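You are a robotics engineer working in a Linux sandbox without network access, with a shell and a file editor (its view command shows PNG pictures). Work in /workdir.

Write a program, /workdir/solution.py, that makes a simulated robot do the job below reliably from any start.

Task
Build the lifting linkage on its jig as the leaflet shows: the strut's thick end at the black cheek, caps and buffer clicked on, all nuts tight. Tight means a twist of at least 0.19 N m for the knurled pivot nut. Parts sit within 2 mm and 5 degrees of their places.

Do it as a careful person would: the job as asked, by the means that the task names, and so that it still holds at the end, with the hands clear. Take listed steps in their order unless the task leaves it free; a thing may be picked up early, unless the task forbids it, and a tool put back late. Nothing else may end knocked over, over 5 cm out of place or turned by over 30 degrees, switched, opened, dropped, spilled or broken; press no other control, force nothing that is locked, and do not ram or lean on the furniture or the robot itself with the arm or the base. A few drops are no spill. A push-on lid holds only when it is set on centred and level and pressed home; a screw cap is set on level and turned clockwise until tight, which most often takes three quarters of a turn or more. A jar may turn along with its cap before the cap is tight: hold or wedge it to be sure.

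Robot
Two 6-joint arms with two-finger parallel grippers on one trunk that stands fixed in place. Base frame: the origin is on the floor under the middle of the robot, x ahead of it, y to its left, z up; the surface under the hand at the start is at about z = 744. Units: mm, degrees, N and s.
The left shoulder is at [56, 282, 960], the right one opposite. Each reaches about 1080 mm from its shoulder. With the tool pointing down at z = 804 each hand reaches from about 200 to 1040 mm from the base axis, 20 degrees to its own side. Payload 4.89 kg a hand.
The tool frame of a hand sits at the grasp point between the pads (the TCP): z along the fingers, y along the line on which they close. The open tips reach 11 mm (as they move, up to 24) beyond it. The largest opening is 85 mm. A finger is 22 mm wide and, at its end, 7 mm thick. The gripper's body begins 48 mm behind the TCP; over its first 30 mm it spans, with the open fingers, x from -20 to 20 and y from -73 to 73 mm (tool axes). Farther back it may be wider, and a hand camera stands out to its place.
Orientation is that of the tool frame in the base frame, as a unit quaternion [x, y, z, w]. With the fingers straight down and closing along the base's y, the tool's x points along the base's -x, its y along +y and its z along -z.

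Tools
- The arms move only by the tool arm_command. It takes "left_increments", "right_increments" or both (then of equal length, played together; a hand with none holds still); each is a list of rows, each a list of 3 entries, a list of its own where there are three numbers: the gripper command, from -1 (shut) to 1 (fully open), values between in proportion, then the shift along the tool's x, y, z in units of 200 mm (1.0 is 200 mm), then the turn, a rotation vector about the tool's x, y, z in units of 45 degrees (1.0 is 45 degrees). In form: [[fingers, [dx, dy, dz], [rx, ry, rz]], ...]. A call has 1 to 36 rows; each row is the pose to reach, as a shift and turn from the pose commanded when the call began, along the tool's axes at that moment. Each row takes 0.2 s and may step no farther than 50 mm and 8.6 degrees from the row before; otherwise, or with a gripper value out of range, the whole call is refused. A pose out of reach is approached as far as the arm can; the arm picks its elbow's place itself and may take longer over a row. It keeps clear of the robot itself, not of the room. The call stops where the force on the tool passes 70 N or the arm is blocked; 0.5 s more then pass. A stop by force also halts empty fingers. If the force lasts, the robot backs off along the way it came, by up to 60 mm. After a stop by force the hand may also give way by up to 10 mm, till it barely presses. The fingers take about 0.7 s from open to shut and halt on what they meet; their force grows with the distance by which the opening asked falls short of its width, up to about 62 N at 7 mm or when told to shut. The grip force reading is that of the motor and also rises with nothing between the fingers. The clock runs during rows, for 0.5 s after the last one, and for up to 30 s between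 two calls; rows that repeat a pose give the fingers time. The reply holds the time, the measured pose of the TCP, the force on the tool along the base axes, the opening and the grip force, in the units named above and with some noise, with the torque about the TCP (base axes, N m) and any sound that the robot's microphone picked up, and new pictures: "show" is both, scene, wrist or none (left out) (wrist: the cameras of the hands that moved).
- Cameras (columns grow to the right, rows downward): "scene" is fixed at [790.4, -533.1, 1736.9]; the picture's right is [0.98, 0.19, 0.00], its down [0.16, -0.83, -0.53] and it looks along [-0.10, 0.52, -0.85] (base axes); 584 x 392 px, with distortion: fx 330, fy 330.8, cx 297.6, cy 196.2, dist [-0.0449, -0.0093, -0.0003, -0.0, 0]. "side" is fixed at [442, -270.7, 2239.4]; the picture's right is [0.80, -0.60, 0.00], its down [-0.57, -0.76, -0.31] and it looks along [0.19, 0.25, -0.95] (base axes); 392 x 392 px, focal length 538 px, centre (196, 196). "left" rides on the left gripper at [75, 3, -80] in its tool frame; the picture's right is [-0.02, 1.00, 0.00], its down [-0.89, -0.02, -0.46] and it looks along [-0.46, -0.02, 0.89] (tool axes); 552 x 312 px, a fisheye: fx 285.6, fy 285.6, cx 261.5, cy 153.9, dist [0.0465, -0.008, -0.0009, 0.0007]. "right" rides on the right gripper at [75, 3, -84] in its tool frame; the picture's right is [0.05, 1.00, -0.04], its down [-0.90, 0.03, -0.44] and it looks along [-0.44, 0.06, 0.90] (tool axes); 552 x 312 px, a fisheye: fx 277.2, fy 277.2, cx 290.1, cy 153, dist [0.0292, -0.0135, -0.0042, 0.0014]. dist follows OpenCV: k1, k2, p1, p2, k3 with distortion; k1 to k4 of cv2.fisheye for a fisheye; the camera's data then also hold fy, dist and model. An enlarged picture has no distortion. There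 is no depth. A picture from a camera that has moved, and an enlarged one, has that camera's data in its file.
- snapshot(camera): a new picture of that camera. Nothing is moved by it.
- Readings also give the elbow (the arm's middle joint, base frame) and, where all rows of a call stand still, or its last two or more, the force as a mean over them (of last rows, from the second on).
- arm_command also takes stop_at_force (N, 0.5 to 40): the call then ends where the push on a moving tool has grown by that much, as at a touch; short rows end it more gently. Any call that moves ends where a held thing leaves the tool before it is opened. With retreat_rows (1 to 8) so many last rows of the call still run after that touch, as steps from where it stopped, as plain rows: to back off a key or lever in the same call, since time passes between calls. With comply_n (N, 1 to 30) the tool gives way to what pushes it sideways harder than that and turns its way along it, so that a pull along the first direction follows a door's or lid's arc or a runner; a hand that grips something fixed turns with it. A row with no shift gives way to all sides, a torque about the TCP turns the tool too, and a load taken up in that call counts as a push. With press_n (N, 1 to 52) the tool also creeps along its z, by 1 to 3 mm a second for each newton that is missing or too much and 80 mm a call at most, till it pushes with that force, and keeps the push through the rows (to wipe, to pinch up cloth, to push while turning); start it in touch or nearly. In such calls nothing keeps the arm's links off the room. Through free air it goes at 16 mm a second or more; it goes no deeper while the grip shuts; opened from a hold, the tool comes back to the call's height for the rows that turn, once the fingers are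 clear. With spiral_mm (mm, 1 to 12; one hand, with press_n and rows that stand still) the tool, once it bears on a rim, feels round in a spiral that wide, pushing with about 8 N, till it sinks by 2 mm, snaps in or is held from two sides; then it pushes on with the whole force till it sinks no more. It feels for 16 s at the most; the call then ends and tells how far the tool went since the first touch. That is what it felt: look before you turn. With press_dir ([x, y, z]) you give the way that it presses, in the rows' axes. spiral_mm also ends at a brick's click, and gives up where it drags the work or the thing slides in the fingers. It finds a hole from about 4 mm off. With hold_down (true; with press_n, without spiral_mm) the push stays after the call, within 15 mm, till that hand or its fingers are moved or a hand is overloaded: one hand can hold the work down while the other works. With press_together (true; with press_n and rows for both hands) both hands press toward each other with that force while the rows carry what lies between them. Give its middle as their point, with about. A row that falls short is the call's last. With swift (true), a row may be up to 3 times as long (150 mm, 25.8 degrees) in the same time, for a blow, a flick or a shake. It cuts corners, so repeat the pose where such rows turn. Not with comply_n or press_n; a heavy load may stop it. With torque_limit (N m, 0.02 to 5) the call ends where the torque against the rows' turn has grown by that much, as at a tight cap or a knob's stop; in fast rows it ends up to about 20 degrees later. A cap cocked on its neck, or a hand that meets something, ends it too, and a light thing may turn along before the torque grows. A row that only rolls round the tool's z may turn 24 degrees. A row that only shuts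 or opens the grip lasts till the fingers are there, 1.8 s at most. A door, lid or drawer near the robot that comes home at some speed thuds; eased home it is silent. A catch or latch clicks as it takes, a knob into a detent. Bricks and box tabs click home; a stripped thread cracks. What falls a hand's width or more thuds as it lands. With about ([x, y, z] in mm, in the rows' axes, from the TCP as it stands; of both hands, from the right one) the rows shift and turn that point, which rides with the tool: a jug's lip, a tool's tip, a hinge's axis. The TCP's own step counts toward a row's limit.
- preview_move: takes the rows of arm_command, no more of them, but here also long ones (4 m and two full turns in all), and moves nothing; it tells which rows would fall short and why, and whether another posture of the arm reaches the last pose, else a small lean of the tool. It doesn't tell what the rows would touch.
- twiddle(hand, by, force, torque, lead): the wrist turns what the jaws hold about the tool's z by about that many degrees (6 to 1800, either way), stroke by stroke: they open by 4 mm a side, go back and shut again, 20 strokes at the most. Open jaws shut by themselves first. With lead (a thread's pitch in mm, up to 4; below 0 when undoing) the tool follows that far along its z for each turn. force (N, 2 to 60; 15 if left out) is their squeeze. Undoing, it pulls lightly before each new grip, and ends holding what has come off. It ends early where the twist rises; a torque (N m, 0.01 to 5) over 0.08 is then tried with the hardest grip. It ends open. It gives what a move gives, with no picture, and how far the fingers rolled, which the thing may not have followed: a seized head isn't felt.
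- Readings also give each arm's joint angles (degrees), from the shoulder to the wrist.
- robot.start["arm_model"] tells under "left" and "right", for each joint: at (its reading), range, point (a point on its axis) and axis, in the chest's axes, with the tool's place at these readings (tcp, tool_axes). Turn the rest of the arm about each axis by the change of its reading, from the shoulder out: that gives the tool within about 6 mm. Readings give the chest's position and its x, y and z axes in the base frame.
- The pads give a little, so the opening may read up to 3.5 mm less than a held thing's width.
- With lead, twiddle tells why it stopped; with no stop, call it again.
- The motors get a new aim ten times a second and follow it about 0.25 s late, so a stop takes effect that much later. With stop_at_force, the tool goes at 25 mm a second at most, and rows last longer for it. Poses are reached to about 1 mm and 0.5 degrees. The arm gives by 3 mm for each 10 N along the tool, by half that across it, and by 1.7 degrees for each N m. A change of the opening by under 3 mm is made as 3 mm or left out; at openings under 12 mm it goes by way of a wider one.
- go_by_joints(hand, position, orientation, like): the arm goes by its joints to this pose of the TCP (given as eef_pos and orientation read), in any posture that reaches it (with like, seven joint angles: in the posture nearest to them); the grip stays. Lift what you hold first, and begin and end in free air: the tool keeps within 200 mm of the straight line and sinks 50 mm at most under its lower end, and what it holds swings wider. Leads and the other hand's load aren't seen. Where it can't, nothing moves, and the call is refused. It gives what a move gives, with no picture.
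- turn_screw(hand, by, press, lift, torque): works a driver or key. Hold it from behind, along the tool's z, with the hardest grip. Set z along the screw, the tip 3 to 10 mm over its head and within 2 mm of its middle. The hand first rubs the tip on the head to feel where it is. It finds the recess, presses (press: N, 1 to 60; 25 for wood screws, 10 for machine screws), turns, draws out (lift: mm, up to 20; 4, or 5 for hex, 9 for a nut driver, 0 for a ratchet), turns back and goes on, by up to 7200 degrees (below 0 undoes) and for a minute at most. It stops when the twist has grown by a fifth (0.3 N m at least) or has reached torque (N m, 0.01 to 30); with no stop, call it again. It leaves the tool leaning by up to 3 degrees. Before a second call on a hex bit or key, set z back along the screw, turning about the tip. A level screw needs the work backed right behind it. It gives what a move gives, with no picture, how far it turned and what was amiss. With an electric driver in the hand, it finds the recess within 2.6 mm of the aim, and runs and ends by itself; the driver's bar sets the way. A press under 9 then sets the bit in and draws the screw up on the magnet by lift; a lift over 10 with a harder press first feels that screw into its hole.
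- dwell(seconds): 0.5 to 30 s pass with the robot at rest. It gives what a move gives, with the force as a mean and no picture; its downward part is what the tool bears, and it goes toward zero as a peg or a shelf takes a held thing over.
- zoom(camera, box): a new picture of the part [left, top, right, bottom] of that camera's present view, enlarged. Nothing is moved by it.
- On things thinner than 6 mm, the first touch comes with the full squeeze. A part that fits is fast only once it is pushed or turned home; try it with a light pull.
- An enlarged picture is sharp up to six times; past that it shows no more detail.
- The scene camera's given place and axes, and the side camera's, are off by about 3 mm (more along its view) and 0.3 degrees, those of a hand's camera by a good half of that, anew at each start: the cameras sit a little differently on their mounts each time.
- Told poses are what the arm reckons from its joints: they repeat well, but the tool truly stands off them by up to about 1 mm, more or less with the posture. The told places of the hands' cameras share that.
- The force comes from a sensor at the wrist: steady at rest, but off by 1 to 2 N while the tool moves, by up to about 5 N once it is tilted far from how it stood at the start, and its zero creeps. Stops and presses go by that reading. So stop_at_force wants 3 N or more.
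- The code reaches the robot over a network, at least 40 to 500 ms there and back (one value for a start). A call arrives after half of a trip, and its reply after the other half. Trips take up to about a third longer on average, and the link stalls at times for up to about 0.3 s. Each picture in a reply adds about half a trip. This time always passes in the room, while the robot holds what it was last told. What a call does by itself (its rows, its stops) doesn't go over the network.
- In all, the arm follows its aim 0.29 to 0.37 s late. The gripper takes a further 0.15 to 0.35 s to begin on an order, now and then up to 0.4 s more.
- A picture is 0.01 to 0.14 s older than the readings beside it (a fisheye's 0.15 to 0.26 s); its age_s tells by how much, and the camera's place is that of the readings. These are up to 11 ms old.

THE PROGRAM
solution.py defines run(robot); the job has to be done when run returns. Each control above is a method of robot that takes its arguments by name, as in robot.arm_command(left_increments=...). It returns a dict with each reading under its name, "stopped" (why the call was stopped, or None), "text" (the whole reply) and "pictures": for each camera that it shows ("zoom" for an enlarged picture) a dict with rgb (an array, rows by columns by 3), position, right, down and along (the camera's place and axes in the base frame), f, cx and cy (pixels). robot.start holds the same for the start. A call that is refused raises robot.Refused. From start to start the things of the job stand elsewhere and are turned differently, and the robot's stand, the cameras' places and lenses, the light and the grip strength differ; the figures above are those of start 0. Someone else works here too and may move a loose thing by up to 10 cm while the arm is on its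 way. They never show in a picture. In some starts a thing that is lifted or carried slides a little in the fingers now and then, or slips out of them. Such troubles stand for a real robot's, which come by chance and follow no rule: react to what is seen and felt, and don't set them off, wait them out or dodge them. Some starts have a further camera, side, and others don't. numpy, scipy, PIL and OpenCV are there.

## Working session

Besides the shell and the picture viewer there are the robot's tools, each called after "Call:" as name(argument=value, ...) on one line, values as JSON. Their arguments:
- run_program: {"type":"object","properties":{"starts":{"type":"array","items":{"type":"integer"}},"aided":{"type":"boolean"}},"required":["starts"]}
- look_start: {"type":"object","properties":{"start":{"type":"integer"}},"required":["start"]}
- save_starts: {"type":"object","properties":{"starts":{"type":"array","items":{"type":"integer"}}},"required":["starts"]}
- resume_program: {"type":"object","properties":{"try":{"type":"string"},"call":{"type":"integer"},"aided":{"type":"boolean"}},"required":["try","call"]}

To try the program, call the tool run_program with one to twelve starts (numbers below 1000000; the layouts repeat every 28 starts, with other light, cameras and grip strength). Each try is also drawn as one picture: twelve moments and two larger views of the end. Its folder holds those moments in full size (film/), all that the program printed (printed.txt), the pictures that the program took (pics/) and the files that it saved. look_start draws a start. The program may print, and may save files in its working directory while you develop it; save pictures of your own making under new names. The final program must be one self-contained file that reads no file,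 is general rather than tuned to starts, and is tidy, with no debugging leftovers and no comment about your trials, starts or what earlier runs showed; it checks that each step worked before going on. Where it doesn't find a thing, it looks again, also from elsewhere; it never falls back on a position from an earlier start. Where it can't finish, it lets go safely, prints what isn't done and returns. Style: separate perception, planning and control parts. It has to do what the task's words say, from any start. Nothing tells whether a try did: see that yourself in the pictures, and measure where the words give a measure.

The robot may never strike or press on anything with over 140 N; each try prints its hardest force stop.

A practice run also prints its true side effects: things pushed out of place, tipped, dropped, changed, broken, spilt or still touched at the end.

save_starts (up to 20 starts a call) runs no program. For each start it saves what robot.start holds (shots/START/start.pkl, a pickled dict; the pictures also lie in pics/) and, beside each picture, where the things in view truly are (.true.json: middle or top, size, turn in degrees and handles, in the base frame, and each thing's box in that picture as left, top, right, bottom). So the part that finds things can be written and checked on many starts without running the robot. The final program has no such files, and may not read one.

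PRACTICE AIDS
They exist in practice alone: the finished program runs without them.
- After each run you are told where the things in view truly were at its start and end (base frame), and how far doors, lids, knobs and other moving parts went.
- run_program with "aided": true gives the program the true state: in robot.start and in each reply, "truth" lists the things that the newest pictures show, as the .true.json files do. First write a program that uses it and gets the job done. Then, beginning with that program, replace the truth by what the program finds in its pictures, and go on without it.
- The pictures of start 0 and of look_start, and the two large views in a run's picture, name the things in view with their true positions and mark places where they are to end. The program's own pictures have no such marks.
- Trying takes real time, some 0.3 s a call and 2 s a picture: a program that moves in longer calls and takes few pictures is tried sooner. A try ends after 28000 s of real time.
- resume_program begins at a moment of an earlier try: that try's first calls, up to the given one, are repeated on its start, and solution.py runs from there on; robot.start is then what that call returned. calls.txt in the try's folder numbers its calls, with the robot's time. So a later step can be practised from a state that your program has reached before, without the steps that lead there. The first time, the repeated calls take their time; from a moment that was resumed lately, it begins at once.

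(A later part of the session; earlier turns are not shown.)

```bash
cd /workdir && cat dev/src/55_fitter* 
```

```text
SNUG, TIGHT = 0.1, 0.3              # N m


class Fitter:
    """One hand at work: it looks at parts, takes them, carries them and puts them in place."""

    def __init__(self, hand, scene, planner, jig):
        self.hand, self.scene, self.planner = hand, scene, planner
        self.jig = jig                  # where this arm's own readings put the jig
        self.part = self.grasp = None
        self.hold = None                # the pose of the held part in the tool frame

    def can_go(self, tool):
        """Whether the open hand reaches this pose and touches nothing there."""
        points = carry(tool, finger_points(FULL_OPENING))
        return min(self.hand.reach.spare(tool), self.scene.over_ground(points).min(),
                   self.scene.solids().distance(points).min()) > 10

    def travel(self, tool):
        self.hand.go(*self.planner.route(self.hand.side, self.hand.pose, tool))

    def bring_over(self, pose):
        """Carries the held part to this pose, or as low over it as is clear."""
        hand = self.hand
        hand.go(*self.planner.carrying_route(hand.side, hand.pose, self.holding_at(pose), self.part, self.hold),
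                stride=30)

    def viewpoint(self, tool):
        """A pose above this one from which both ends of a long part are in view."""
        tool = raised(tool, 135) @ shift(90)
        while not self.can_go(tool) and tool[0, 3] > 450:
            tool = moved(tool, (-10, 0, 0))
        return tool

    def look_around(self, place):
        """Wide views of the bench around this place."""
        hand, views = self.hand, []
        hand.asked_opening = FULL_OPENING
        for aside in ((-90, -70, 0), (-90, 70, 0), (20, 0, 0)):
            tool = tool_pose(np.add((max(place[0], 520), place[1], self.scene.bench + 300), aside), pitch=12)
            while not self.can_go(tool) and tool[0, 3] > 450:
                tool = moved(tool, (-10, 5 * hand.sign, 0)) @ turn(y=-1)
            self.travel(tool)
            views.append(hand.look_ahead())
        return views

    def inspect(self, part):
        """Looks at a supposed part from several sides; returns how it fits best."""
        hand, views, size = self.hand, [], part.kind.radius + 14
        hand.asked_opening = FULL_OPENING
        for yaws in ((-80, -55, -30), (0,), (80, 55, 30)):
            tools = [tool for yaw in yaws
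                     for tool in hand.reach.viewpoints(hand.camera.mount, part.middle, 175 + 1.1 * size, yaw)
                     if self.can_go(tool)]
            if tools:
                self.travel(tools[0])
                views.append(hand.look(part.middle + lattice((-size, size), (-size, size), [0])))
        return identify(views, part.kind, part.pose, self.scene.solids().near(part.middle, size + 50))

    def locate(self, part, views, reach):
        """Corrects a part's pose from a new look at it, together with the earlier views."""
        kind, newest = part.kind, self.hand.look_over(part.points)
        screens = self.scene.solids().near(place_of(part.pose), 200)
        freedom = ((3, 3, 0.7, 0, 0, 0) if kind.is_round else (3, 3, 2, 10, 1, 2) if kind is STRUT
                   else (3, 3, 1.5, 0.5, 0.5, 2))
        rolls = np.arange(-90, 90, 10) if kind is STRUT and not views else [0]
        views += newest
        pose = Matcher(views, kind.edges, part.pose, screens).search(
            level_shifts(reach), freedom, turn(z=heading(part.pose))[:3, :3], lattice(rolls, [0], [0])).pose
        if Matcher(newest, kind.edges, pose, screens).refine(pose, (1, 1, 1, 0, 0, 0)).support < 0.45:
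            raise Trouble(f"the {kind.name} is not where it was seen")
        part.pose = pose

    def pick(self, leg):
        """Shuts the fingers on a part; returns False if a closer look calls for another grasp."""
        hand, part, grasp = self.hand, leg.part, leg.grasp
        part.pose = part.pose @ leg.taken_as
        hand.asked_opening = FULL_OPENING
        views = []
        if part.kind.radius > 100:
            self.travel(self.viewpoint(raised(part.pose @ grasp.tool, 35)))
            planned = part.pose
            self.locate(part, views, 6)
            if norm(turn_of(inv(planned) @ part.pose)) > 5:
                return False
        hand.asked_opening = grasp.opening
        self.travel(hovering(part.pose @ grasp.tool))
        self.locate(part, views, 6)
        hand.go(backed_off(part.pose @ grasp.tool, 22), stride=15)
        self.locate(part, views, 2)
        if hand.feel(part.pose @ grasp.tool, 6):
            self.scene.felt += finger_solids(grasp.opening).near((0, 0, 20), grasp.opening / 2).at(hand.pose)
            raise Trouble("the fingers met something")
        hand.set_fingers(0)
        self.part, self.grasp, self.hold = part, grasp, inv(hand.pose) @ part.pose
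        self.check_hold()
        return True

    def lift(self):
        hand = self.hand
        slide = self.planner.way_out(self.part, hand.pose, self.grasp)
        if slide.any():
            hand.feel(moved(hand.pose, slide + 1.5 * UP), 15)
        hand.go(raised(hand.pose, 25), stride=10)
        self.check_hold()

    def check_hold(self):
        """Makes sure that the part is between the fingers, and finds how it sits there."""
        hand, kind = self.hand, self.part.kind
        if not self.is_holding:
            raise Trouble(f"the {kind.name} is not in the fingers")
        views = hand.look_over(carry(hand.pose @ self.hold, kind.skin))
        tool = views[0].tool
        pads, axes, spin = tool @ shift(z=15), tool[:3, :3], 0 if kind.is_round else 1
        on_pads = inv(pads) @ tool @ self.hold
        screens = self.scene.solids(without=self.part).near(place_of(tool), 90) + kind.solids.at(tool @ self.hold)
        matcher = Matcher(views, edges_at(on_pads, kind.edges), pads, screens)
        fit = matcher.refine(pads, (0.5, 1, 0, 0.5, 1, spin), axes=axes)
        if fit.seen < 35:
            return
        if kind is not BAR:         # whose ends are out of view
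            slid = matcher.search(lattice(np.r_[-8:9], [0], np.r_[-4:11:2]), (3, 0.7, 3, 0.5, 5, spin),
                                  axes=axes, turns=lattice([0], np.r_[-18:19:2], [0]))
            fit = slid if slid.support > fit.support + 0.15 else fit
        if fit.support < 0.35:
            raise Trouble(f"the {kind.name} has turned in the fingers")
        self.hold = inv(tool) @ fit.pose @ on_pads

    @property
    def is_holding(self):
        return self.part is not None and -4.5 < self.hand.opening - self.grasp.width < 2

    def holding_at(self, pose):
        """The tool pose that puts the held part at this pose."""
        return pose @ inv(self.hold)

    def gap(self, goal):
        """How far the held part is above this pose."""
        return (self.hand.pose @ self.hold)[2, 3] - goal[2, 3]

    def look_at_seat(self, seat):
        span = np.linspace(-1, 1, 9) * (seat.kind.radius + 40)
        return self.hand.look_over(carry(self.jig @ seat.pose, lattice(span, span, [0])))

    def _screens(self):
        """All that may hide a piece of the jig, where this arm finds it."""
        solids = self.scene.solids(without=self.part).near(place_of(self.jig), 220)
        solids = solids.at(self.jig @ inv(self.scene.jig))
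        return solids if self.part is None else solids + self.part.kind.solids.at(self.hand.pose @ self.hold)

    def locate_jig(self, views, without=None):
        matcher = Matcher(views, self.scene.assembly_edges(without), self.jig, self._screens())
        fit = matcher.search(level_shifts(3), (1.5, 1.5, 0, 0, 0, 0.15))
        if fit.support < 0.3:
            raise Trouble("the jig does not look as it should")
        self.jig = fit.pose

    def insert(self, leg, seat):
        """Brings the held part on to its pins or into its pocket, and lets go of it.

        Returns whether it was felt or heard to go all the way.
        """
        hand = self.hand
        on_jig = inv(self.scene.jig) @ leg.goal
        unturned = THREAD_LENGTH if seat.kind is NUT else 0.0
        self.bring_over(raised(self.jig @ on_jig, seat.entry + 14))
        for attempt in range(3):
            self.check_hold()
            self.locate_jig(self.look_at_seat(seat))
            goal = self.jig @ on_jig
            hand.settle(self.holding_at(raised(goal, seat.entry + 3)))
            hand.heard_snap = False
            hand.feel(raised(hand.pose, unturned - self.gap(goal) - 1.5), 8)
            if not self.is_holding:
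                raise Trouble(f"the {seat.kind.name} has slipped out")
            if attempt and self.gap(goal) > seat.entry - 2.5:
                hand.press(12, spiral_mm=4)
            if seat.force == FIRM or self.gap(goal) > unturned + 1:
                hand.push_home(seat.force, hand.pose[2, 3] - self.gap(goal) + unturned)
            if self.gap(goal) < seat.entry - 2.5:
                break
            hand.go(raised(hand.pose, 30), stride=10)
        else:
            raise Trouble(f"the {seat.kind.name} does not go in")
        felt_home = hand.heard_snap if seat.kind in (CAP, BUFFER) else self.gap(goal) < 2
        self.part.pose, self.part.seat = self.scene.jig @ seat.pose, seat
        if seat.kind is NUT:
            self.screw(goal)
        self.let_go()
        return felt_home or seat.kind is NUT

    def screw(self, goal):
        """Runs the held nut down its thread with a light grip, and tightens it with a hard one."""
        hand, grasp, gap = self.hand, self.grasp, self.gap(goal)
        nut = hand.pose @ self.hold
        home = shift(*place_of(nut)[:2], goal[2, 3]) @ turn(z=heading(nut))
        first, last = self.planner.stroke(hand.side, self.part, home, grasp)
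        pace = 22.0 if grasp.tool[2, 2] < -0.999 else 12.0

        def tool_at(angle):
            return self.holding_at(raised(home, max(gap - 0.5, 0)) @ turn(z=angle))

        def sweep(opening, start, end):
            angles = np.linspace(start, end, int(np.ceil(abs(end - start) / pace)) + 1)
            hand.asked_opening = opening
            hand.play([tool_at(angle) for angle in angles], origin=tool_at(start), swift=True)
            return hand.twist_about(place_of(home))

        angle = 0.0
        while gap > -5 and first - last > 25:
            sweep(grasp.width - 2, angle, last)
            gap -= THREAD_PITCH * (angle - last) / 360
            idle, angle = sweep(grasp.opening, last, first), first
            log('   stroke', round(gap,1), first, last, '%.2f'%idle)
            if norm(place_of(hand.pose) - place_of(tool_at(first))) > 1:
                hand.go(tool_at(first))
            while gap < 0 and angle > first - 15:
                twist, angle = sweep(0, angle, angle - 1.5) - idle, angle - 1.5
                log('   probe %.2f'%twist)
                if twist > TIGHT:
                    return
                if twist < SNUG:
                    break
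        raise Trouble("the nut does not get tight")

    def looks_seated(self, part):
        hand, kind, seat = self.hand, part.kind, part.seat
        if kind.radius > 100:
            self.travel(self.viewpoint(hand.pose))
        goal = self.jig @ seat.pose
        views = hand.look_over(carry(goal, kind.skin))
        with suppress(Trouble):
            self.locate_jig(views if kind.radius > 100 else self.look_at_seat(seat), without=part)
        goal = self.jig @ seat.pose
        tilt = 0.3 if kind.is_round else 3
        fit = Matcher(views, kind.edges, goal, self._screens()).search(
            lattice([0], [0], np.arange(-1, seat.entry + 3)), (0.1, 0.1, 5, tilt, tilt, 0))
        return fit.support > 0.5 and abs(carry(fit.pose, kind.footing) - carry(goal, kind.footing)).max() < 1.4

    def push(self, tool, opening, seat):
        """Bears down with the fingertips; returns how far above this tool pose they come to rest."""
        hand, tool = self.hand, self.jig @ inv(self.scene.jig) @ tool
        hand.asked_opening = opening
        self.travel(raised(tool, seat.entry + 12))
        hand.feel(raised(tool, -1), 6)
        hand.push_home(seat.force, tool[2, 3])
        gap = hand.pose[2, 3] - tool[2, 3]
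        hand.go(raised(hand.pose, 45), stride=15)
        return gap

    def set_down(self, goal):
        self.bring_over(raised(goal, 20))
        self.check_hold()
        self.hand.feel(self.holding_at(raised(goal, -1.5)), 5)
        self.part.pose = goal
        self.let_go()

    def give_up(self):
        """Lowers what is still held on to whatever lies below, and lets go of it."""
        hand, part = self.hand, self.part
        if self.is_holding:
            hand.feel(raised(hand.pose, -150), 6)
        if part.seat is None:
            part.pose = hand.pose @ self.hold
        self.let_go()

    def let_go(self):
        self.hand.set_fingers(self.grasp.opening)
        self.part = None
        self.hand.go(backed_off(self.hand.pose, 35), stride=15)
```

```bash
cd /workdir && cat dev/src/60_job* ; cat dev/build.py; cat dev/drv.py; cat dev/ed.py; ls dev runs tools
```

```text
# ======================================================================================
# The job
# ======================================================================================

class Job:
    def __init__(self, robot):
        self.hands = {side: Hand(robot, side) for side in ("left", "right")}
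        self.todo = leaflet()
        self.scene = self.planner = self.at_work = None
        self.fitters = {}
        self.camera_heights = cycle((1190, 1160, 1220))

    def call_on(self, side):
        """Takes the other hand out of the way of this one."""
        for hand in self.hands.values():
            rest = tool_pose((420, hand.sign * 560, 1090))
            if hand.side != side and norm(place_of(hand.pose) - place_of(rest)) > 20:
                hand.move(raised(hand.pose, 30), moved(hand.pose, (-60, 0, 70)), rest)
        self.at_work = side
        return self.hands.get(side)

    def overview(self):
        """Views of the whole bench, each time from another height."""
        views, height = [], next(self.camera_heights)
        for side in self.hands:
            hand = self.call_on(side)
            hand.asked_opening = FULL_OPENING
            for x, pitch, ys in ((540, 18, (550, 330, 110)), (710, 8, (110, 330, 550))):
                for y in ys:
                    tool = tool_pose((0, 0, 0), pitch=pitch)
                    hand.move(moved(tool, (x, hand.sign * y, height) - place_of(tool @ hand.camera.mount)), rest=2)
                    views.append(hand.look_ahead())
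        return views

    def view_jig(self, side, jig):
        """Views of the jig from several sides, by which to calibrate this hand's camera."""
        hand, views = self.call_on(side), []
        end = np.sign(jig[1, 0]) * hand.sign
        pocket, middle = shift(end * POCKET_X), shift(end * 50, -20)
        for spot, yaw, most_pitch in ((pocket, 0, 15), (pocket, -70, 0), (pocket, 0, -20),
                                      (pocket, 70, 0), (middle, 0, 0)):
            if tools := hand.reach.viewpoints(hand.camera.mount, place_of(jig @ spot), 260, yaw, most_pitch):
                hand.move(tools[0], rest=2)
                views.append(hand.look(carry(jig @ spot, lattice((-80, 0, 80), (-80, 0, 80), [0]))))
        return views

    def touch_jig(self, side):
        """The height at which this hand feels a bare spot of the jig, if it reaches one."""
        hand, scene = self.call_on(side), self.scene
        spots = carry(scene.jig, lattice((-185, -75, -40, 0, 40, 75, 185), (0, -35, 35), [tip_reach(0)]))
        things = JIG_GUIDES.at(scene.jig) + union(part.solids for part in scene.parts)
        tools = [tool for tool in map(tool_pose, spots[norm(spots - place_of(scene.jig), axis=1).argsort()])
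                 if things.distance(carry(tool, finger_points(0))).min() > 10]
        tool = max(tools, key=lambda tool: min(hand.reach.spare(raised(tool, 80)), 120), default=None)
        if tool is None or hand.reach.spare(raised(tool, 80)) < 5:
            return None
        hand.asked_opening = 0
        hand.go(raised(tool, 75), raised(tool, 20))
        if not hand.feel(raised(tool, -8), 4):
            raise Trouble("the jig is not felt where it was seen")
        hand.press(3)
        height = hand.pose[2, 3] - tip_reach(0)
        hand.go(raised(tool, 80))
        return height if abs(height - scene.jig[2, 3]) < 4 else None

    def prepare(self):
        """Finds the jig and the parts, and calibrates both hands on the jig."""
        for _ in range(3):
            overview = self.overview()
            if (jig := Survey(overview).find_jig((742, 758))) is None:
                continue
            views = {side: self.view_jig(side, jig) for side in reversed(self.hands)}
            jigs = {side: calibrate(hand.camera, views[side], jig) for side, hand in self.hands.items()}
            if all(found is not None for found in jigs.values()):
                break
        else:
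            raise Trouble("the jig is not found")
        for side, hand in self.hands.items():
            balance_white(hand.camera, views[side], jigs[side])
        self.scene = Scene(midway(*jigs.values()), Survey(overview))
        for side, hand in self.hands.items():
            felt = calibrate(hand.camera, views[side], jigs[side], self.touch_jig(side))
            jigs[side] = jigs[side] if felt is None else felt
        survey = Survey(overview)
        self.scene = Scene(midway(*jigs.values()), survey)
        self.planner = Planner(self.scene, {side: hand.reach for side, hand in self.hands.items()})
        self.fitters = {side: Fitter(hand, self.scene, self.planner, jigs[side])
                        for side, hand in self.hands.items()}
        for kind in KINDS:
            for _ in range(self.scene.missing(kind)):
                self.look_for(kind, survey)
        self.scene.map_bench(survey)

    def nearest_fitter(self, place):
        spare = {side: hand.reach.spare(tool_pose((max(place[0], 520), place[1], 900)))
                 for side, hand in self.hands.items()}
        side = self.at_work if spare.get(self.at_work, 0) > 100 else max(spare, key=spare.get)
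        self.call_on(side)
        return self.fitters[side]

    def look_for(self, kind, survey):
        """Looks closely at the places where this survey suggests a lost part, till it is found."""
        for pose in self.scene.suspects(survey, kind)[:4]:
            fit = self.nearest_fitter(place_of(pose)).inspect(Part(kind, pose))
            upside_down = kind is NUT and fit.pose[2, 2] < 0
            part = Part(kind, fit.pose @ shift(*2 * kind.middle) @ turn(x=180) if upside_down else fit.pose)
            log('   INSPECT', kind.name, place_of(pose).round(), 'sup %.2f n %d tilt %.0f z %.1f'%(fit.support, fit.seen, tilt_of(fit.pose), part.points[:,2].min()-self.scene.bench), self.scene.is_new(part), self.scene.misfit(part)<3.5)
            if fit.support > 0.5 and fit.seen > 60 and self.scene.is_new(part) and self.scene.misfit(part) < 3.5:
                self.scene.parts.append(part)
                return

    def find_anew(self, part):
        """Searches around a part whose place is in doubt, for it and for what it may have knocked aside."""
        place = part.middle
        survey = Survey(self.nearest_fitter(place).look_around(place), place[:2] - 280, (560, 560))
        self.scene.parts.remove(part)
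        knocked = self.scene.gone_from(survey, place)
        for other in knocked:
            log('   KNOCKED', other.kind.name, other.middle.round())
            self.scene.parts.remove(other)
        for lost in (part, *knocked):
            self.look_for(lost.kind, survey)

    def advance(self, seat):
        """Takes the next step toward filling this seat."""
        scene, planner, kind = self.scene, self.planner, seat.kind
        if scene.missing(kind):
            survey = Survey(self.overview())
            self.look_for(kind, survey)
            scene.map_bench(survey)
        goal, in_the_way = scene.jig @ seat.pose, scene.in_the_way_of(seat)
        parts = in_the_way or scene.loose(kind)
        if len(in_the_way) > 1 or in_the_way and parts[0].kind is not kind:
            leg = planner.best_leg(parts)
        elif in_the_way and parts[0].is_over(goal) and kind is not NUT:
            parts[0].pose, parts[0].seat = goal, seat
            return self.push_down(parts[0])
        else:
            leg = planner.best_leg(parts, goal)
        leg = leg or planner.best_leg(scene.crowding(parts))
        if leg is None:
            scene.felt = Solids()
            raise Trouble(f"no {kind.name} is found within reach")
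        return self.carry(leg, seat)

    def carry(self, leg, seat):
        self.call_on(leg.side)
        fitter, part = self.fitters[leg.side], leg.part
        try:
            if not fitter.pick(leg):
                return
            fitter.lift()
            if leg.is_last:
                is_down = fitter.insert(leg, seat) and fitter.looks_seated(part)
            else:
                fitter.set_down(leg.goal)
        except Trouble:
            self.recover(part, fitter)
            raise
        if leg.is_last and not is_down:
            self.push_down(part)
        elif part.kind.is_round and tilt_of(part.pose) > 3:
            self.find_anew(part)

    def push_down(self, part):
        """Pushes on each end of a part with the fingertips, and so feels whether it is right down."""
        for _ in range(3):
            gaps = []
            for *point, opening in part.kind.pushes:
                if push := self.planner.push(part, carry(part.pose, point), opening):
                    side, tool = push
                    self.call_on(side)
                    gaps.append(self.fitters[side].push(tool, opening, part.seat))
            log('   pushed', np.array(gaps))
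            if gaps and min(gaps) < -2:
                self.find_anew(part)
                raise Trouble("it is not in its seat")
            if gaps and max(gaps) < 1.5:
                return
        raise Trouble("it does not go right down")

    def recover(self, part, fitter):
        """Frees the hand, and finds anew a part whose place is in doubt."""
        hand = fitter.hand
        if fitter.is_holding and part.seat is None:
            with suppress(Trouble):
                hand.go(raised(hand.pose, 40), stride=10)
                fitter.set_down(part.pose)
        if fitter.part is not None:
            fitter.give_up()
        if part.seat is None:
            self.find_anew(part)

    def build(self, seat):
        trouble = Trouble("there is no way to its seat")
        for _ in range(14):
            try:
                self.advance(seat)
            except Trouble as error:
                trouble = error
                if self.scene.is_filled(seat) or any(fitter.part for fitter in self.fitters.values()):
                    break
            if self.scene.is_filled(seat):
                return
        raise trouble

    def withdraw(self):
        """Leaves both hands empty and well clear of the work."""
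        for fitter in self.fitters.values():
            if fitter.part is not None:
                with suppress(Trouble):
                    fitter.give_up()
        with suppress(Trouble):
            self.call_on(None)

    def run(self):
        try:
            self.prepare()
            while self.todo:
                self.build(self.todo[0])
                self.todo.pop(0)
        except Trouble as trouble:
            print(f"Stopped: {trouble}. Not done: {', '.join(map(str, self.todo))}.")
        self.withdraw()


def run(robot):
    Job(robot).run()
import sys, glob
src='\n\n'.join(open(f).read().strip('\n')+'\n' for f in sorted(glob.glob('/workdir/dev/src/*.py')))
open('/workdir/dev/sol.py','w').write(src)
for d in sys.argv[1:]: src+='\n\n'+open(f'/workdir/dev/{d}.py').read()
open('/workdir/solution.py','w').write(src)
def go(robot):
    log(robot.start['text'])
    log(robot.start.get('arm_model'))
    r=robot.start
    def pose(r):
        p=shift(*r['right_eef_pos']); p[:3,:3]=Rotation.from_quat(r['right_orientation']).as_matrix(); return p
    def rows(r,goal):
        return [[-0.4,(place_of(s)/200).tolist(),(turn_of(s)/45).tolist()] for s in [inv(pose(r))@q for q in path_through([pose(r),goal],42)]]
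    p=pose(r)
    goal=raised(p,135)@shift(90)
    log(robot._r.preview_move(right_increments=rows(r,goal))['text'])
    r=robot.arm_command(right_increments=rows(r,raised(p,9))+rows(r,raised(p,40))); log(r['text'])
    r=robot.arm_command(right_increments=rows(r,goal)); log(r['text'])
    r=robot.arm_command(right_increments=rows(r,tool_pose(place_of(pose(r)),-89))); log(r['text'])
def sub(p,a,b,n=1):
    p='/workdir/dev/src/'+p; s=open(p).read(); assert a in s,(p,a); open(p,'w').write(s.replace(a,b) if n==0 else s.replace(a,b,n))
def between(p,a,b,new):
    p='/workdir/dev/src/'+p; s=open(p).read(); i=s.index(a); j=s.index(b,i) if b else len(s); open(p,'w').write(s[:i]+new+s[j:])
dev:
base.py
build.py
dbg.py
drop.py
drv.py
drv_survey.py
ed.py
he2.npy
load.py
meas1.py
meas2.py
nonut.py
off.py
sf.py
showfit.py
sol.py
src
src_v019
t1.py
t10.py
t11.py
t2.py
t3.py
t4.py
t5.py
t6.py
t7.py
t8.py
t9.py
vis0.py

runs:
003_start0
004_start0
006_start2
007_start11
007_start28
007_start5
007_start8
008_start0
008_start1
008_start2
008_start3
008_start4
008_start5
008_start6
008_start7
008_start8
008_start9
009_start2
010_start2
011_start2
012_start2
013_start2
014_start2
015_start2
016_start2
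017_start10
017_start12
017_start13
017_start8
018_start0
018_start1
018_start11
018_start14
018_start15
018_start16
018_start3
018_start4
018_start5
018_start6
018_start7
018_start9
019_start1
019_start17
019_start18
019_start19
019_start4
019_start5
019_start6
020_start1
020_start17
020_start18
020_start4
020_start5
020_start6
021_start10
021_start12
021_start13
021_start18
021_start19
021_start2
021_start8
022_start13
023_start1
023_start11
023_start13
023_start18
023_start4
023_start5
023_start6
024_start5
025_start17
025_start29
025_start31
025_start33
025_start36
025_start38
025_start5

tools:
lg.py
mont.py
ortho.py
showp.py
sum.py
sup.py
truth.py
```

```bash
cd /workdir && cat dev/dbg.py dev/off.py dev/sf.py dev/nonut.py dev/drop.py; cat tools/sum.py; ls runs/025_start5 | head -50
```

```text
import pickle, time, sys, traceback
np.set_printoptions(suppress=True, precision=2, linewidth=200)
cv2.setNumThreads(1)
LOG=open('log.txt','a'); PICS=[]; NCALL=[0]; SPENT={}
def log(*a): print(*a,file=LOG,flush=True)
class Spy:
    def __init__(s,r): s._r=r; s.start=r.start; s.Refused=r.Refused
    def __getattr__(s,n):
        f=getattr(s._r,n)
        def g(**k):
            t0=time.time(); r=f(**k); NCALL[0]+=1; dt=time.time()-t0; SPENT[n]=SPENT.get(n,0)+dt
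            if n in ('zoom','snapshot'): return r
            h=k.get('hand') or ('left' if 'left_increments' in k else 'right')
            extra=[l for l in r['text'].split('\n') if not l.startswith(('left','right','chest','time'))]
            log('  #%d'%NCALL[0],n[:3],h[0],'rows',len(k.get(h+'_increments',[])),{a:(np.round(np.array(b,float),2).tolist()) for a,b in k.items() if 'incr' not in a and a!='hand'} or '','t',r.get('time'),'r%.0f'%dt,'p',r.get(h+'_eef_pos'),'F',r.get(h+'_contact_force'),'M',r.get(h+'_wrist_torque'),'o',r.get(h+'_opening'),r.get(h+'_gripper_force'),' | '.join(extra)[:330])
            return r
        return g
_vi=View.__init__
def _init(s,picture,camera,opening):
    _vi(s,picture,camera,opening); s.n=NCALL[0]
    PICS.append(dict(n=s.n,picture={k:v for k,v in picture.items() if k!='rgb'},told=camera.told_mount,mount=camera.mount,opening=opening,cam=id(camera)))
View.__init__=_init
def savepics(): pickle.dump(PICS,open('pics.pkl','wb')); pickle.dump(FITS,open('fits.pkl','wb'))
FITS=[]; DEPTH=[0]
def _wrapfit(name):
    f=getattr(Matcher,name)
    def g(s,*a,**k):
        DEPTH[0]+=1; r=f(s,*a,**k); DEPTH[0]-=1
        fr=sys._getframe(1)
        while fr.f_code.co_name.startswith('<'): fr=fr.f_back
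        who=fr.f_code.co_name
        if DEPTH[0]==0 and who not in ('fit','find_jig','calibrate','fitted'):
            A=k.get('axes',np.eye(3))
            FITS.append(dict(who=who,views=[v.n for v,_,_ in s.shown],edges=[np.float32(e) for _,e,_ in s.shown],guess=s.guess,pose=r.pose))
            log('   F%d'%(len(FITS)-1),who,'sup %.2f n %d'%(r.support,r.seen),(place_of(r.pose)-place_of(s.guess))@A,turn_of(r.pose@inv(s.guess))@A)
        return r
    setattr(Matcher,name,g)
_wrapfit('refine'); _wrapfit('search')
_ti=Trouble.__init__
def _tinit(s,*a,**k): _ti(s,*a,**k); log('TROUBLE',type(s).__name__,a[:1])
Trouble.__init__=_tinit
class _P(pickle.Pickler):
    def persistent_id(s,o):
        if isinstance(o,Spy): return ('robot',)
        if isinstance(o,Kind): return ('kind',o.name)
        if isinstance(o,type) and globals().get(o.__name__) is o and o.__module__==Job.__module__: return ('cls',o.__name__)
class _U(pickle.Unpickler):
    def persistent_load(s,i): return s.robot if i[0]=='robot' else globals()[i[1]] if i[0]=='cls' else [k for k in KINDS if k.name==i[1]][0]
_jb=Job.build; _ALL=leaflet()
def _build(s,seat):
    log('SEAT',[str(x) for x in _ALL].index(str(seat)),seat,'call',NCALL[0],'cpu %.0f'%time.process_time(),{k:round(v) for k,v in SPENT.items()},'t=',max(h.reply['time'] for h in s.hands.values()))
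    try:
        with open('state%02d.pkl'%([str(x) for x in _ALL].index(str(seat))),'wb') as f:
            import gzip
            with gzip.GzipFile(fileobj=f,mode='wb',compresslevel=1) as z: _P(z).dump(s)
    except Exception as e: log('nosave',e)
    savepics(); return _jb(s,seat)
Job.build=_build
_fp=Fitter.pick
def _pick(s,leg):
    part=leg.part
    a=part.pose@leg.taken_as@leg.grasp.tool
    log(' LEG',leg.side,part.kind.name,'last' if leg.is_last else 'stop','cost %.1f w %.0f'%(leg.cost,leg.grasp.width),place_of(part.pose).round(),lean_and_yaw(a).round(),'->',place_of(leg.goal).round(1),lean_and_yaw(leg.goal@leg.grasp.tool).round())
    return _fp(s,leg)
Fitter.pick=_pick
_fg=Fitter.gap
def _gap(s,g): r=_fg(s,g); log('   gap %.2f'%r); return r
Fitter.gap=_gap
_idf=identify
def identify(views,kind,guess,screens):
    r=_idf(views,kind,guess,screens); m=Matcher(views,kind.edges,r.pose,screens+kind.solids.at(r.pose))
    FITS.append(dict(who='identify',views=[v.n for v,_,_ in m.shown],all=[v.n for v in views],edges=[np.float32(e) for _,e,_ in m.shown],guess=guess,pose=r.pose,kind=kind.name,screens=screens.prisms))
    log('   F%d identify'%(len(FITS)-1),[v.n for v in views]); return r
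_sus=Scene.suspects
def _suspects(s,survey,kind):
    import gzip
    with gzip.open('scene%03d.pkl'%NCALL[0],'wb',compresslevel=1) as z: _P(z).dump((s,kind,[v.n for v in survey.views],survey.corner,survey.size,[v.camera.white for v in survey.views]))
    r=_sus(s,survey,kind); log('   SUSPECTS',NCALL[0],[place_of(p).round().tolist() for p in r[:4]]); return r
Scene.suspects=_suspects
def restore(robot,path,call):
    import gzip
    u=_U(gzip.open(path)); u.robot=robot; job=u.load()
    for h in job.hands.values(): h.reply=robot.start
    NCALL[0]=call
    return job
go=run
def run(robot):
    t=time.time()
    try: go(Spy(robot))
    except Exception: log(traceback.format_exc())
    finally: savepics(); log('END real %.0f cpu %.0f mem %d'%(time.time()-t,time.process_time(),__import__('resource').getrusage(0).ru_maxrss/1024))
from load import *
import sol, gzip
cv2.setNumThreads(1)
sol.log=print
class U(pickle.Unpickler):
    def persistent_load(s,i): return None if i[0]=='robot' else getattr(sol,i[1]) if i[0]=='cls' else [k for k in KINDS if k.name==i[1]][0]
def unp(run,name):
    r=U(gzip.open('/workdir/runs/%s/%s.pkl'%(run,name))).load(); sc=r[0] if isinstance(r,tuple) else r.scene
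    if not hasattr(sc,'leeway') or sc.leeway.min()==0:
        top=np.zeros(sc.room.shape,np.uint8); cv2.fillConvexPoly(top,cv2.convexHull(np.int32(np.argwhere(sc.room>0)[::50,::-1])),1); sc.leeway=inland((top>0)&(sc.relief<50))-inland(top==0)-inland(sc.relief>50)
    return r
import re,os
class Views:
    """views by call number, rebuilt from log + pics + state00"""
    def __init__(s,run):
        s.d='/workdir/runs/'+run; s.job=unp(run,'state00'); arm={}
        for l in open(s.d+'/log.txt'):
            m=re.match(r'  #(\d+) \w+ (\w) .* o ([-\d.]+) ',l)
            if m: arm[int(m[1])]=('left' if m[2]=='l' else 'right',float(m[3]))
        s.info={}; k=0; last=None
        for n in range(1,max(arm)+4):
            if n in arm: last=arm[n]
            else: k+=1; s.info[n]=(k,last)
    def __getitem__(s,n):
        k,(side,o)=s.info[n]; f=sorted(glob.glob(s.d+'/pics/*_zoom.json'),key=lambda f:int(f.split('/')[-1].split('_')[0]))[k-3][:-5]
        pic=json.load(open(f+'.json')); pic['rgb']=cv2.imread(f+'.png')[...,::-1].copy()
        v=View(pic,s.job.hands[side].camera,o); v.n=n; return v
    def of(s,F):
        for l in open(s.d+'/log.txt'):
            if l.startswith('   F%d identify'%F): return [s[n] for n in eval(l[l.index('['):])]
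def show(ims,cols=3,scale=1,name='a'): mont([i[...,::-1].copy() for i in ims],'/workdir/view/%s.png'%name,cols,scale)

def survey_of(W,n):
    sc,kind,ns,corner,size,_=unp(W.d.split('/')[-1],'scene%03d'%n); return sc,kind,Survey([W[k] for k in ns],corner,size)
from off import *
def fitims(run,specs):
    V,C=load(run); V={v.n:v for v in V if v}; F=pickle.load(open('/workdir/runs/%s/fits.pkl'%run,'rb')); ims=[]
    for i,k in specs:
        f=F[i]; im=draw(V[f['views'][k]],[(np.float64(f['edges'][k]),f['pose'],(255,0,255))]); m=(im==(255,0,255)).all(2); im[cv2.dilate(np.uint8(m),np.ones((2,2)))>0]=(255,0,255)
        im=cv2.resize(im,(330,330),interpolation=cv2.INTER_AREA); cv2.putText(im,'%s F%d'%(run[4:],i),(3,14),0,.5,(255,255,0)); ims.append(im)
    return ims
if __name__=='__main__':
    ims=[]
    for a in sys.argv[2:]:
        r,fs=a.split('='); ims+=fitims(r,[(int(x.split(':')[0]),int((x+':-1').split(':')[1])) for x in fs.split(',')])
    show(ims,int(sys.argv[1]),1)
_lf=leaflet
def leaflet(): return _lf()[:15]
_b2=Job.build
def _b3(s,seat):
    if seat.kind is NUT:
        import gzip
        log('SEAT 14 end call',NCALL[0])
        with gzip.open('state14.pkl','wb',compresslevel=1) as z: _P(z).dump(s)
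        for st in _lf()[14:]:
            log('  nutplan',[ (l.side[0],round(float(l.cost),1),bool(l.is_last)) if (l:=s.planner.next_leg(p,s.scene.jig@st.pose)) else None for p in s.scene.loose(NUT)])
        return
    return _b2(s,seat)
Job.build=_b3
import random, os
_rng=random.Random(os.getcwd()); DROP=[None]; DROPPED=set()
P_DROP={'eye cap':1,'buffer':1,'flanged bush':.75,'knurled pivot nut':.75}
_ins=Fitter.insert
def _insert(s,leg,seat):
    if str(seat) not in DROPPED:
        DROPPED.add(str(seat))
        if _rng.random()<P_DROP.get(seat.kind.name,.5): DROP[0]=_rng.uniform(.25,1.05)
    return _ins(s,leg,seat)
Fitter.insert=_insert
_pl=Hand.play
def _play(s,poses,origin=None,**o):
    if DROP[0] is None: return _pl(s,poses,origin,**o)
    k=min(len(poses),max(3,int(DROP[0]*len(poses)))); DROP[0]=None
    steps=[inv(s.pose)@p for p in poses[:k]]
    rows=[[-1. if i<k-2 else min(1.,2*(s.opening+12)/FULL_OPENING-1),(place_of(t)/200).tolist(),(turn_of(t)/45).tolist()] for i,t in enumerate(steps)]
    s.reply=s.robot.arm_command(**{s.side+'_increments':rows}); log('INJECT drop at',place_of(s.pose))
    s.asked_opening=s.opening
    return 'dropped on purpose'
Hand.play=_play
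def _screw(s,goal): pass
Fitter.screw=_screw
_ls=Fitter.looks_seated
Fitter.looks_seated=lambda s,p: p.kind is NUT or _ls(s,p)
_b4=Job.build
def _b5(s,seat):
    try: _b4(s,seat)
    except Trouble as e:
        log('GIVEUP',seat)
        if seat.kind not in (CAP,BUFFER,NUT): raise
Job.build=_b5

_ov=Job.overview; NOV=[0]
def _overview(s,*a):
    NOV[0]+=1
    if NOV[0]>3: raise Trouble('no more overviews: is found')
    return _ov(s,*a)
Job.overview=_overview
import sys,re,glob
for run in sys.argv[1:]:
  for d in sorted(glob.glob('/workdir/runs/'+run+('' if 'start' in run else '_*')),key=lambda d:int(d.split('start')[1])):
    out=[]; cur=-1; still=None
    for l in open(d+'/log.txt'):
        l=l.rstrip()
        if l.startswith('SEAT'): cur=int(l.split()[1])
        elif l.startswith('TROUBLE') and 'no way to its' not in l: out.append('%d:'%cur+('DROP' if 'purpose' in l else 'SLIP' if 'left the tool' in l else 'moved' if 'not where' in l else 'nofind' if 'is found' in l else 'T'+l[17:90]))
        elif 'INSPECT' in l: out.append('%d:I%s %s'%(cur,lastF,l[l.index('sup')+4:].replace(' True','')))
        elif 'KNOCKED' in l: out.append(l.strip())
        elif ' identify ' in l: lastF=l.split()[0]
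        elif l.startswith('GIVEUP'): out.append('%d:GIVEUP'%cur)
        elif l.startswith('END'): out.append(l)
        elif l.startswith(' LEG'):
            c=float(re.search(r'cost ([\d.]+)',l)[1])
            if ' stop ' in l: out.append('%d:stop(%s,%.0f)'%(cur,l.split()[2],c))
            elif c>12: out.append('%d:cost%.0f'%(cur,c))
        elif 'pushed' in l: out.append('%d:'%cur+re.sub(' +',' ',l.strip()))
        elif 'nutplan' in l and ('False' in l or 'None' in l): out.append(l.strip())
        elif re.search('thud|crack|slid |overload|70 N|blocked|slip',l): out.append('%d:%s %s'%(cur,l.split()[0],re.sub(r'.* o [-\d.]+ [-\d.]+ ','',l)[:110]))
        elif 'check_hold' in l and l.startswith('   F'):
            s=float(l.split()[3])
            if still is None: still=s
            else:
                if s>still+0.08: out.append('%d:slid %s %.2f>%.2f %s'%(cur,l.split()[0],s,still,re.sub(' +',' ',l[l.index('['):])))
                still=None
        elif re.match(r'\S*(Error|Exception)',l): out.append(l[:150])
    print(d.split('/')[-1],'; '.join(o for i,o in enumerate(out) if not(i and o==out[i-1])).replace(' tilt ',' t').replace(' n ',' n').replace(' z ',' z'))
calls.txt
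film
film.png
fits.pkl
log.txt
pics
pics.pkl
printed.txt
scene336.pkl
scene385.pkl
scene420.pkl
scene452.pkl
scene579.pkl
scene603.pkl
solution.py
state00.pkl
state01.pkl
state02.pkl
state03.pkl
state04.pkl
state05.pkl
state06.pkl
state07.pkl
state08.pkl
state09.pkl
state10.pkl
state11.pkl
state12.pkl
state13.pkl
```

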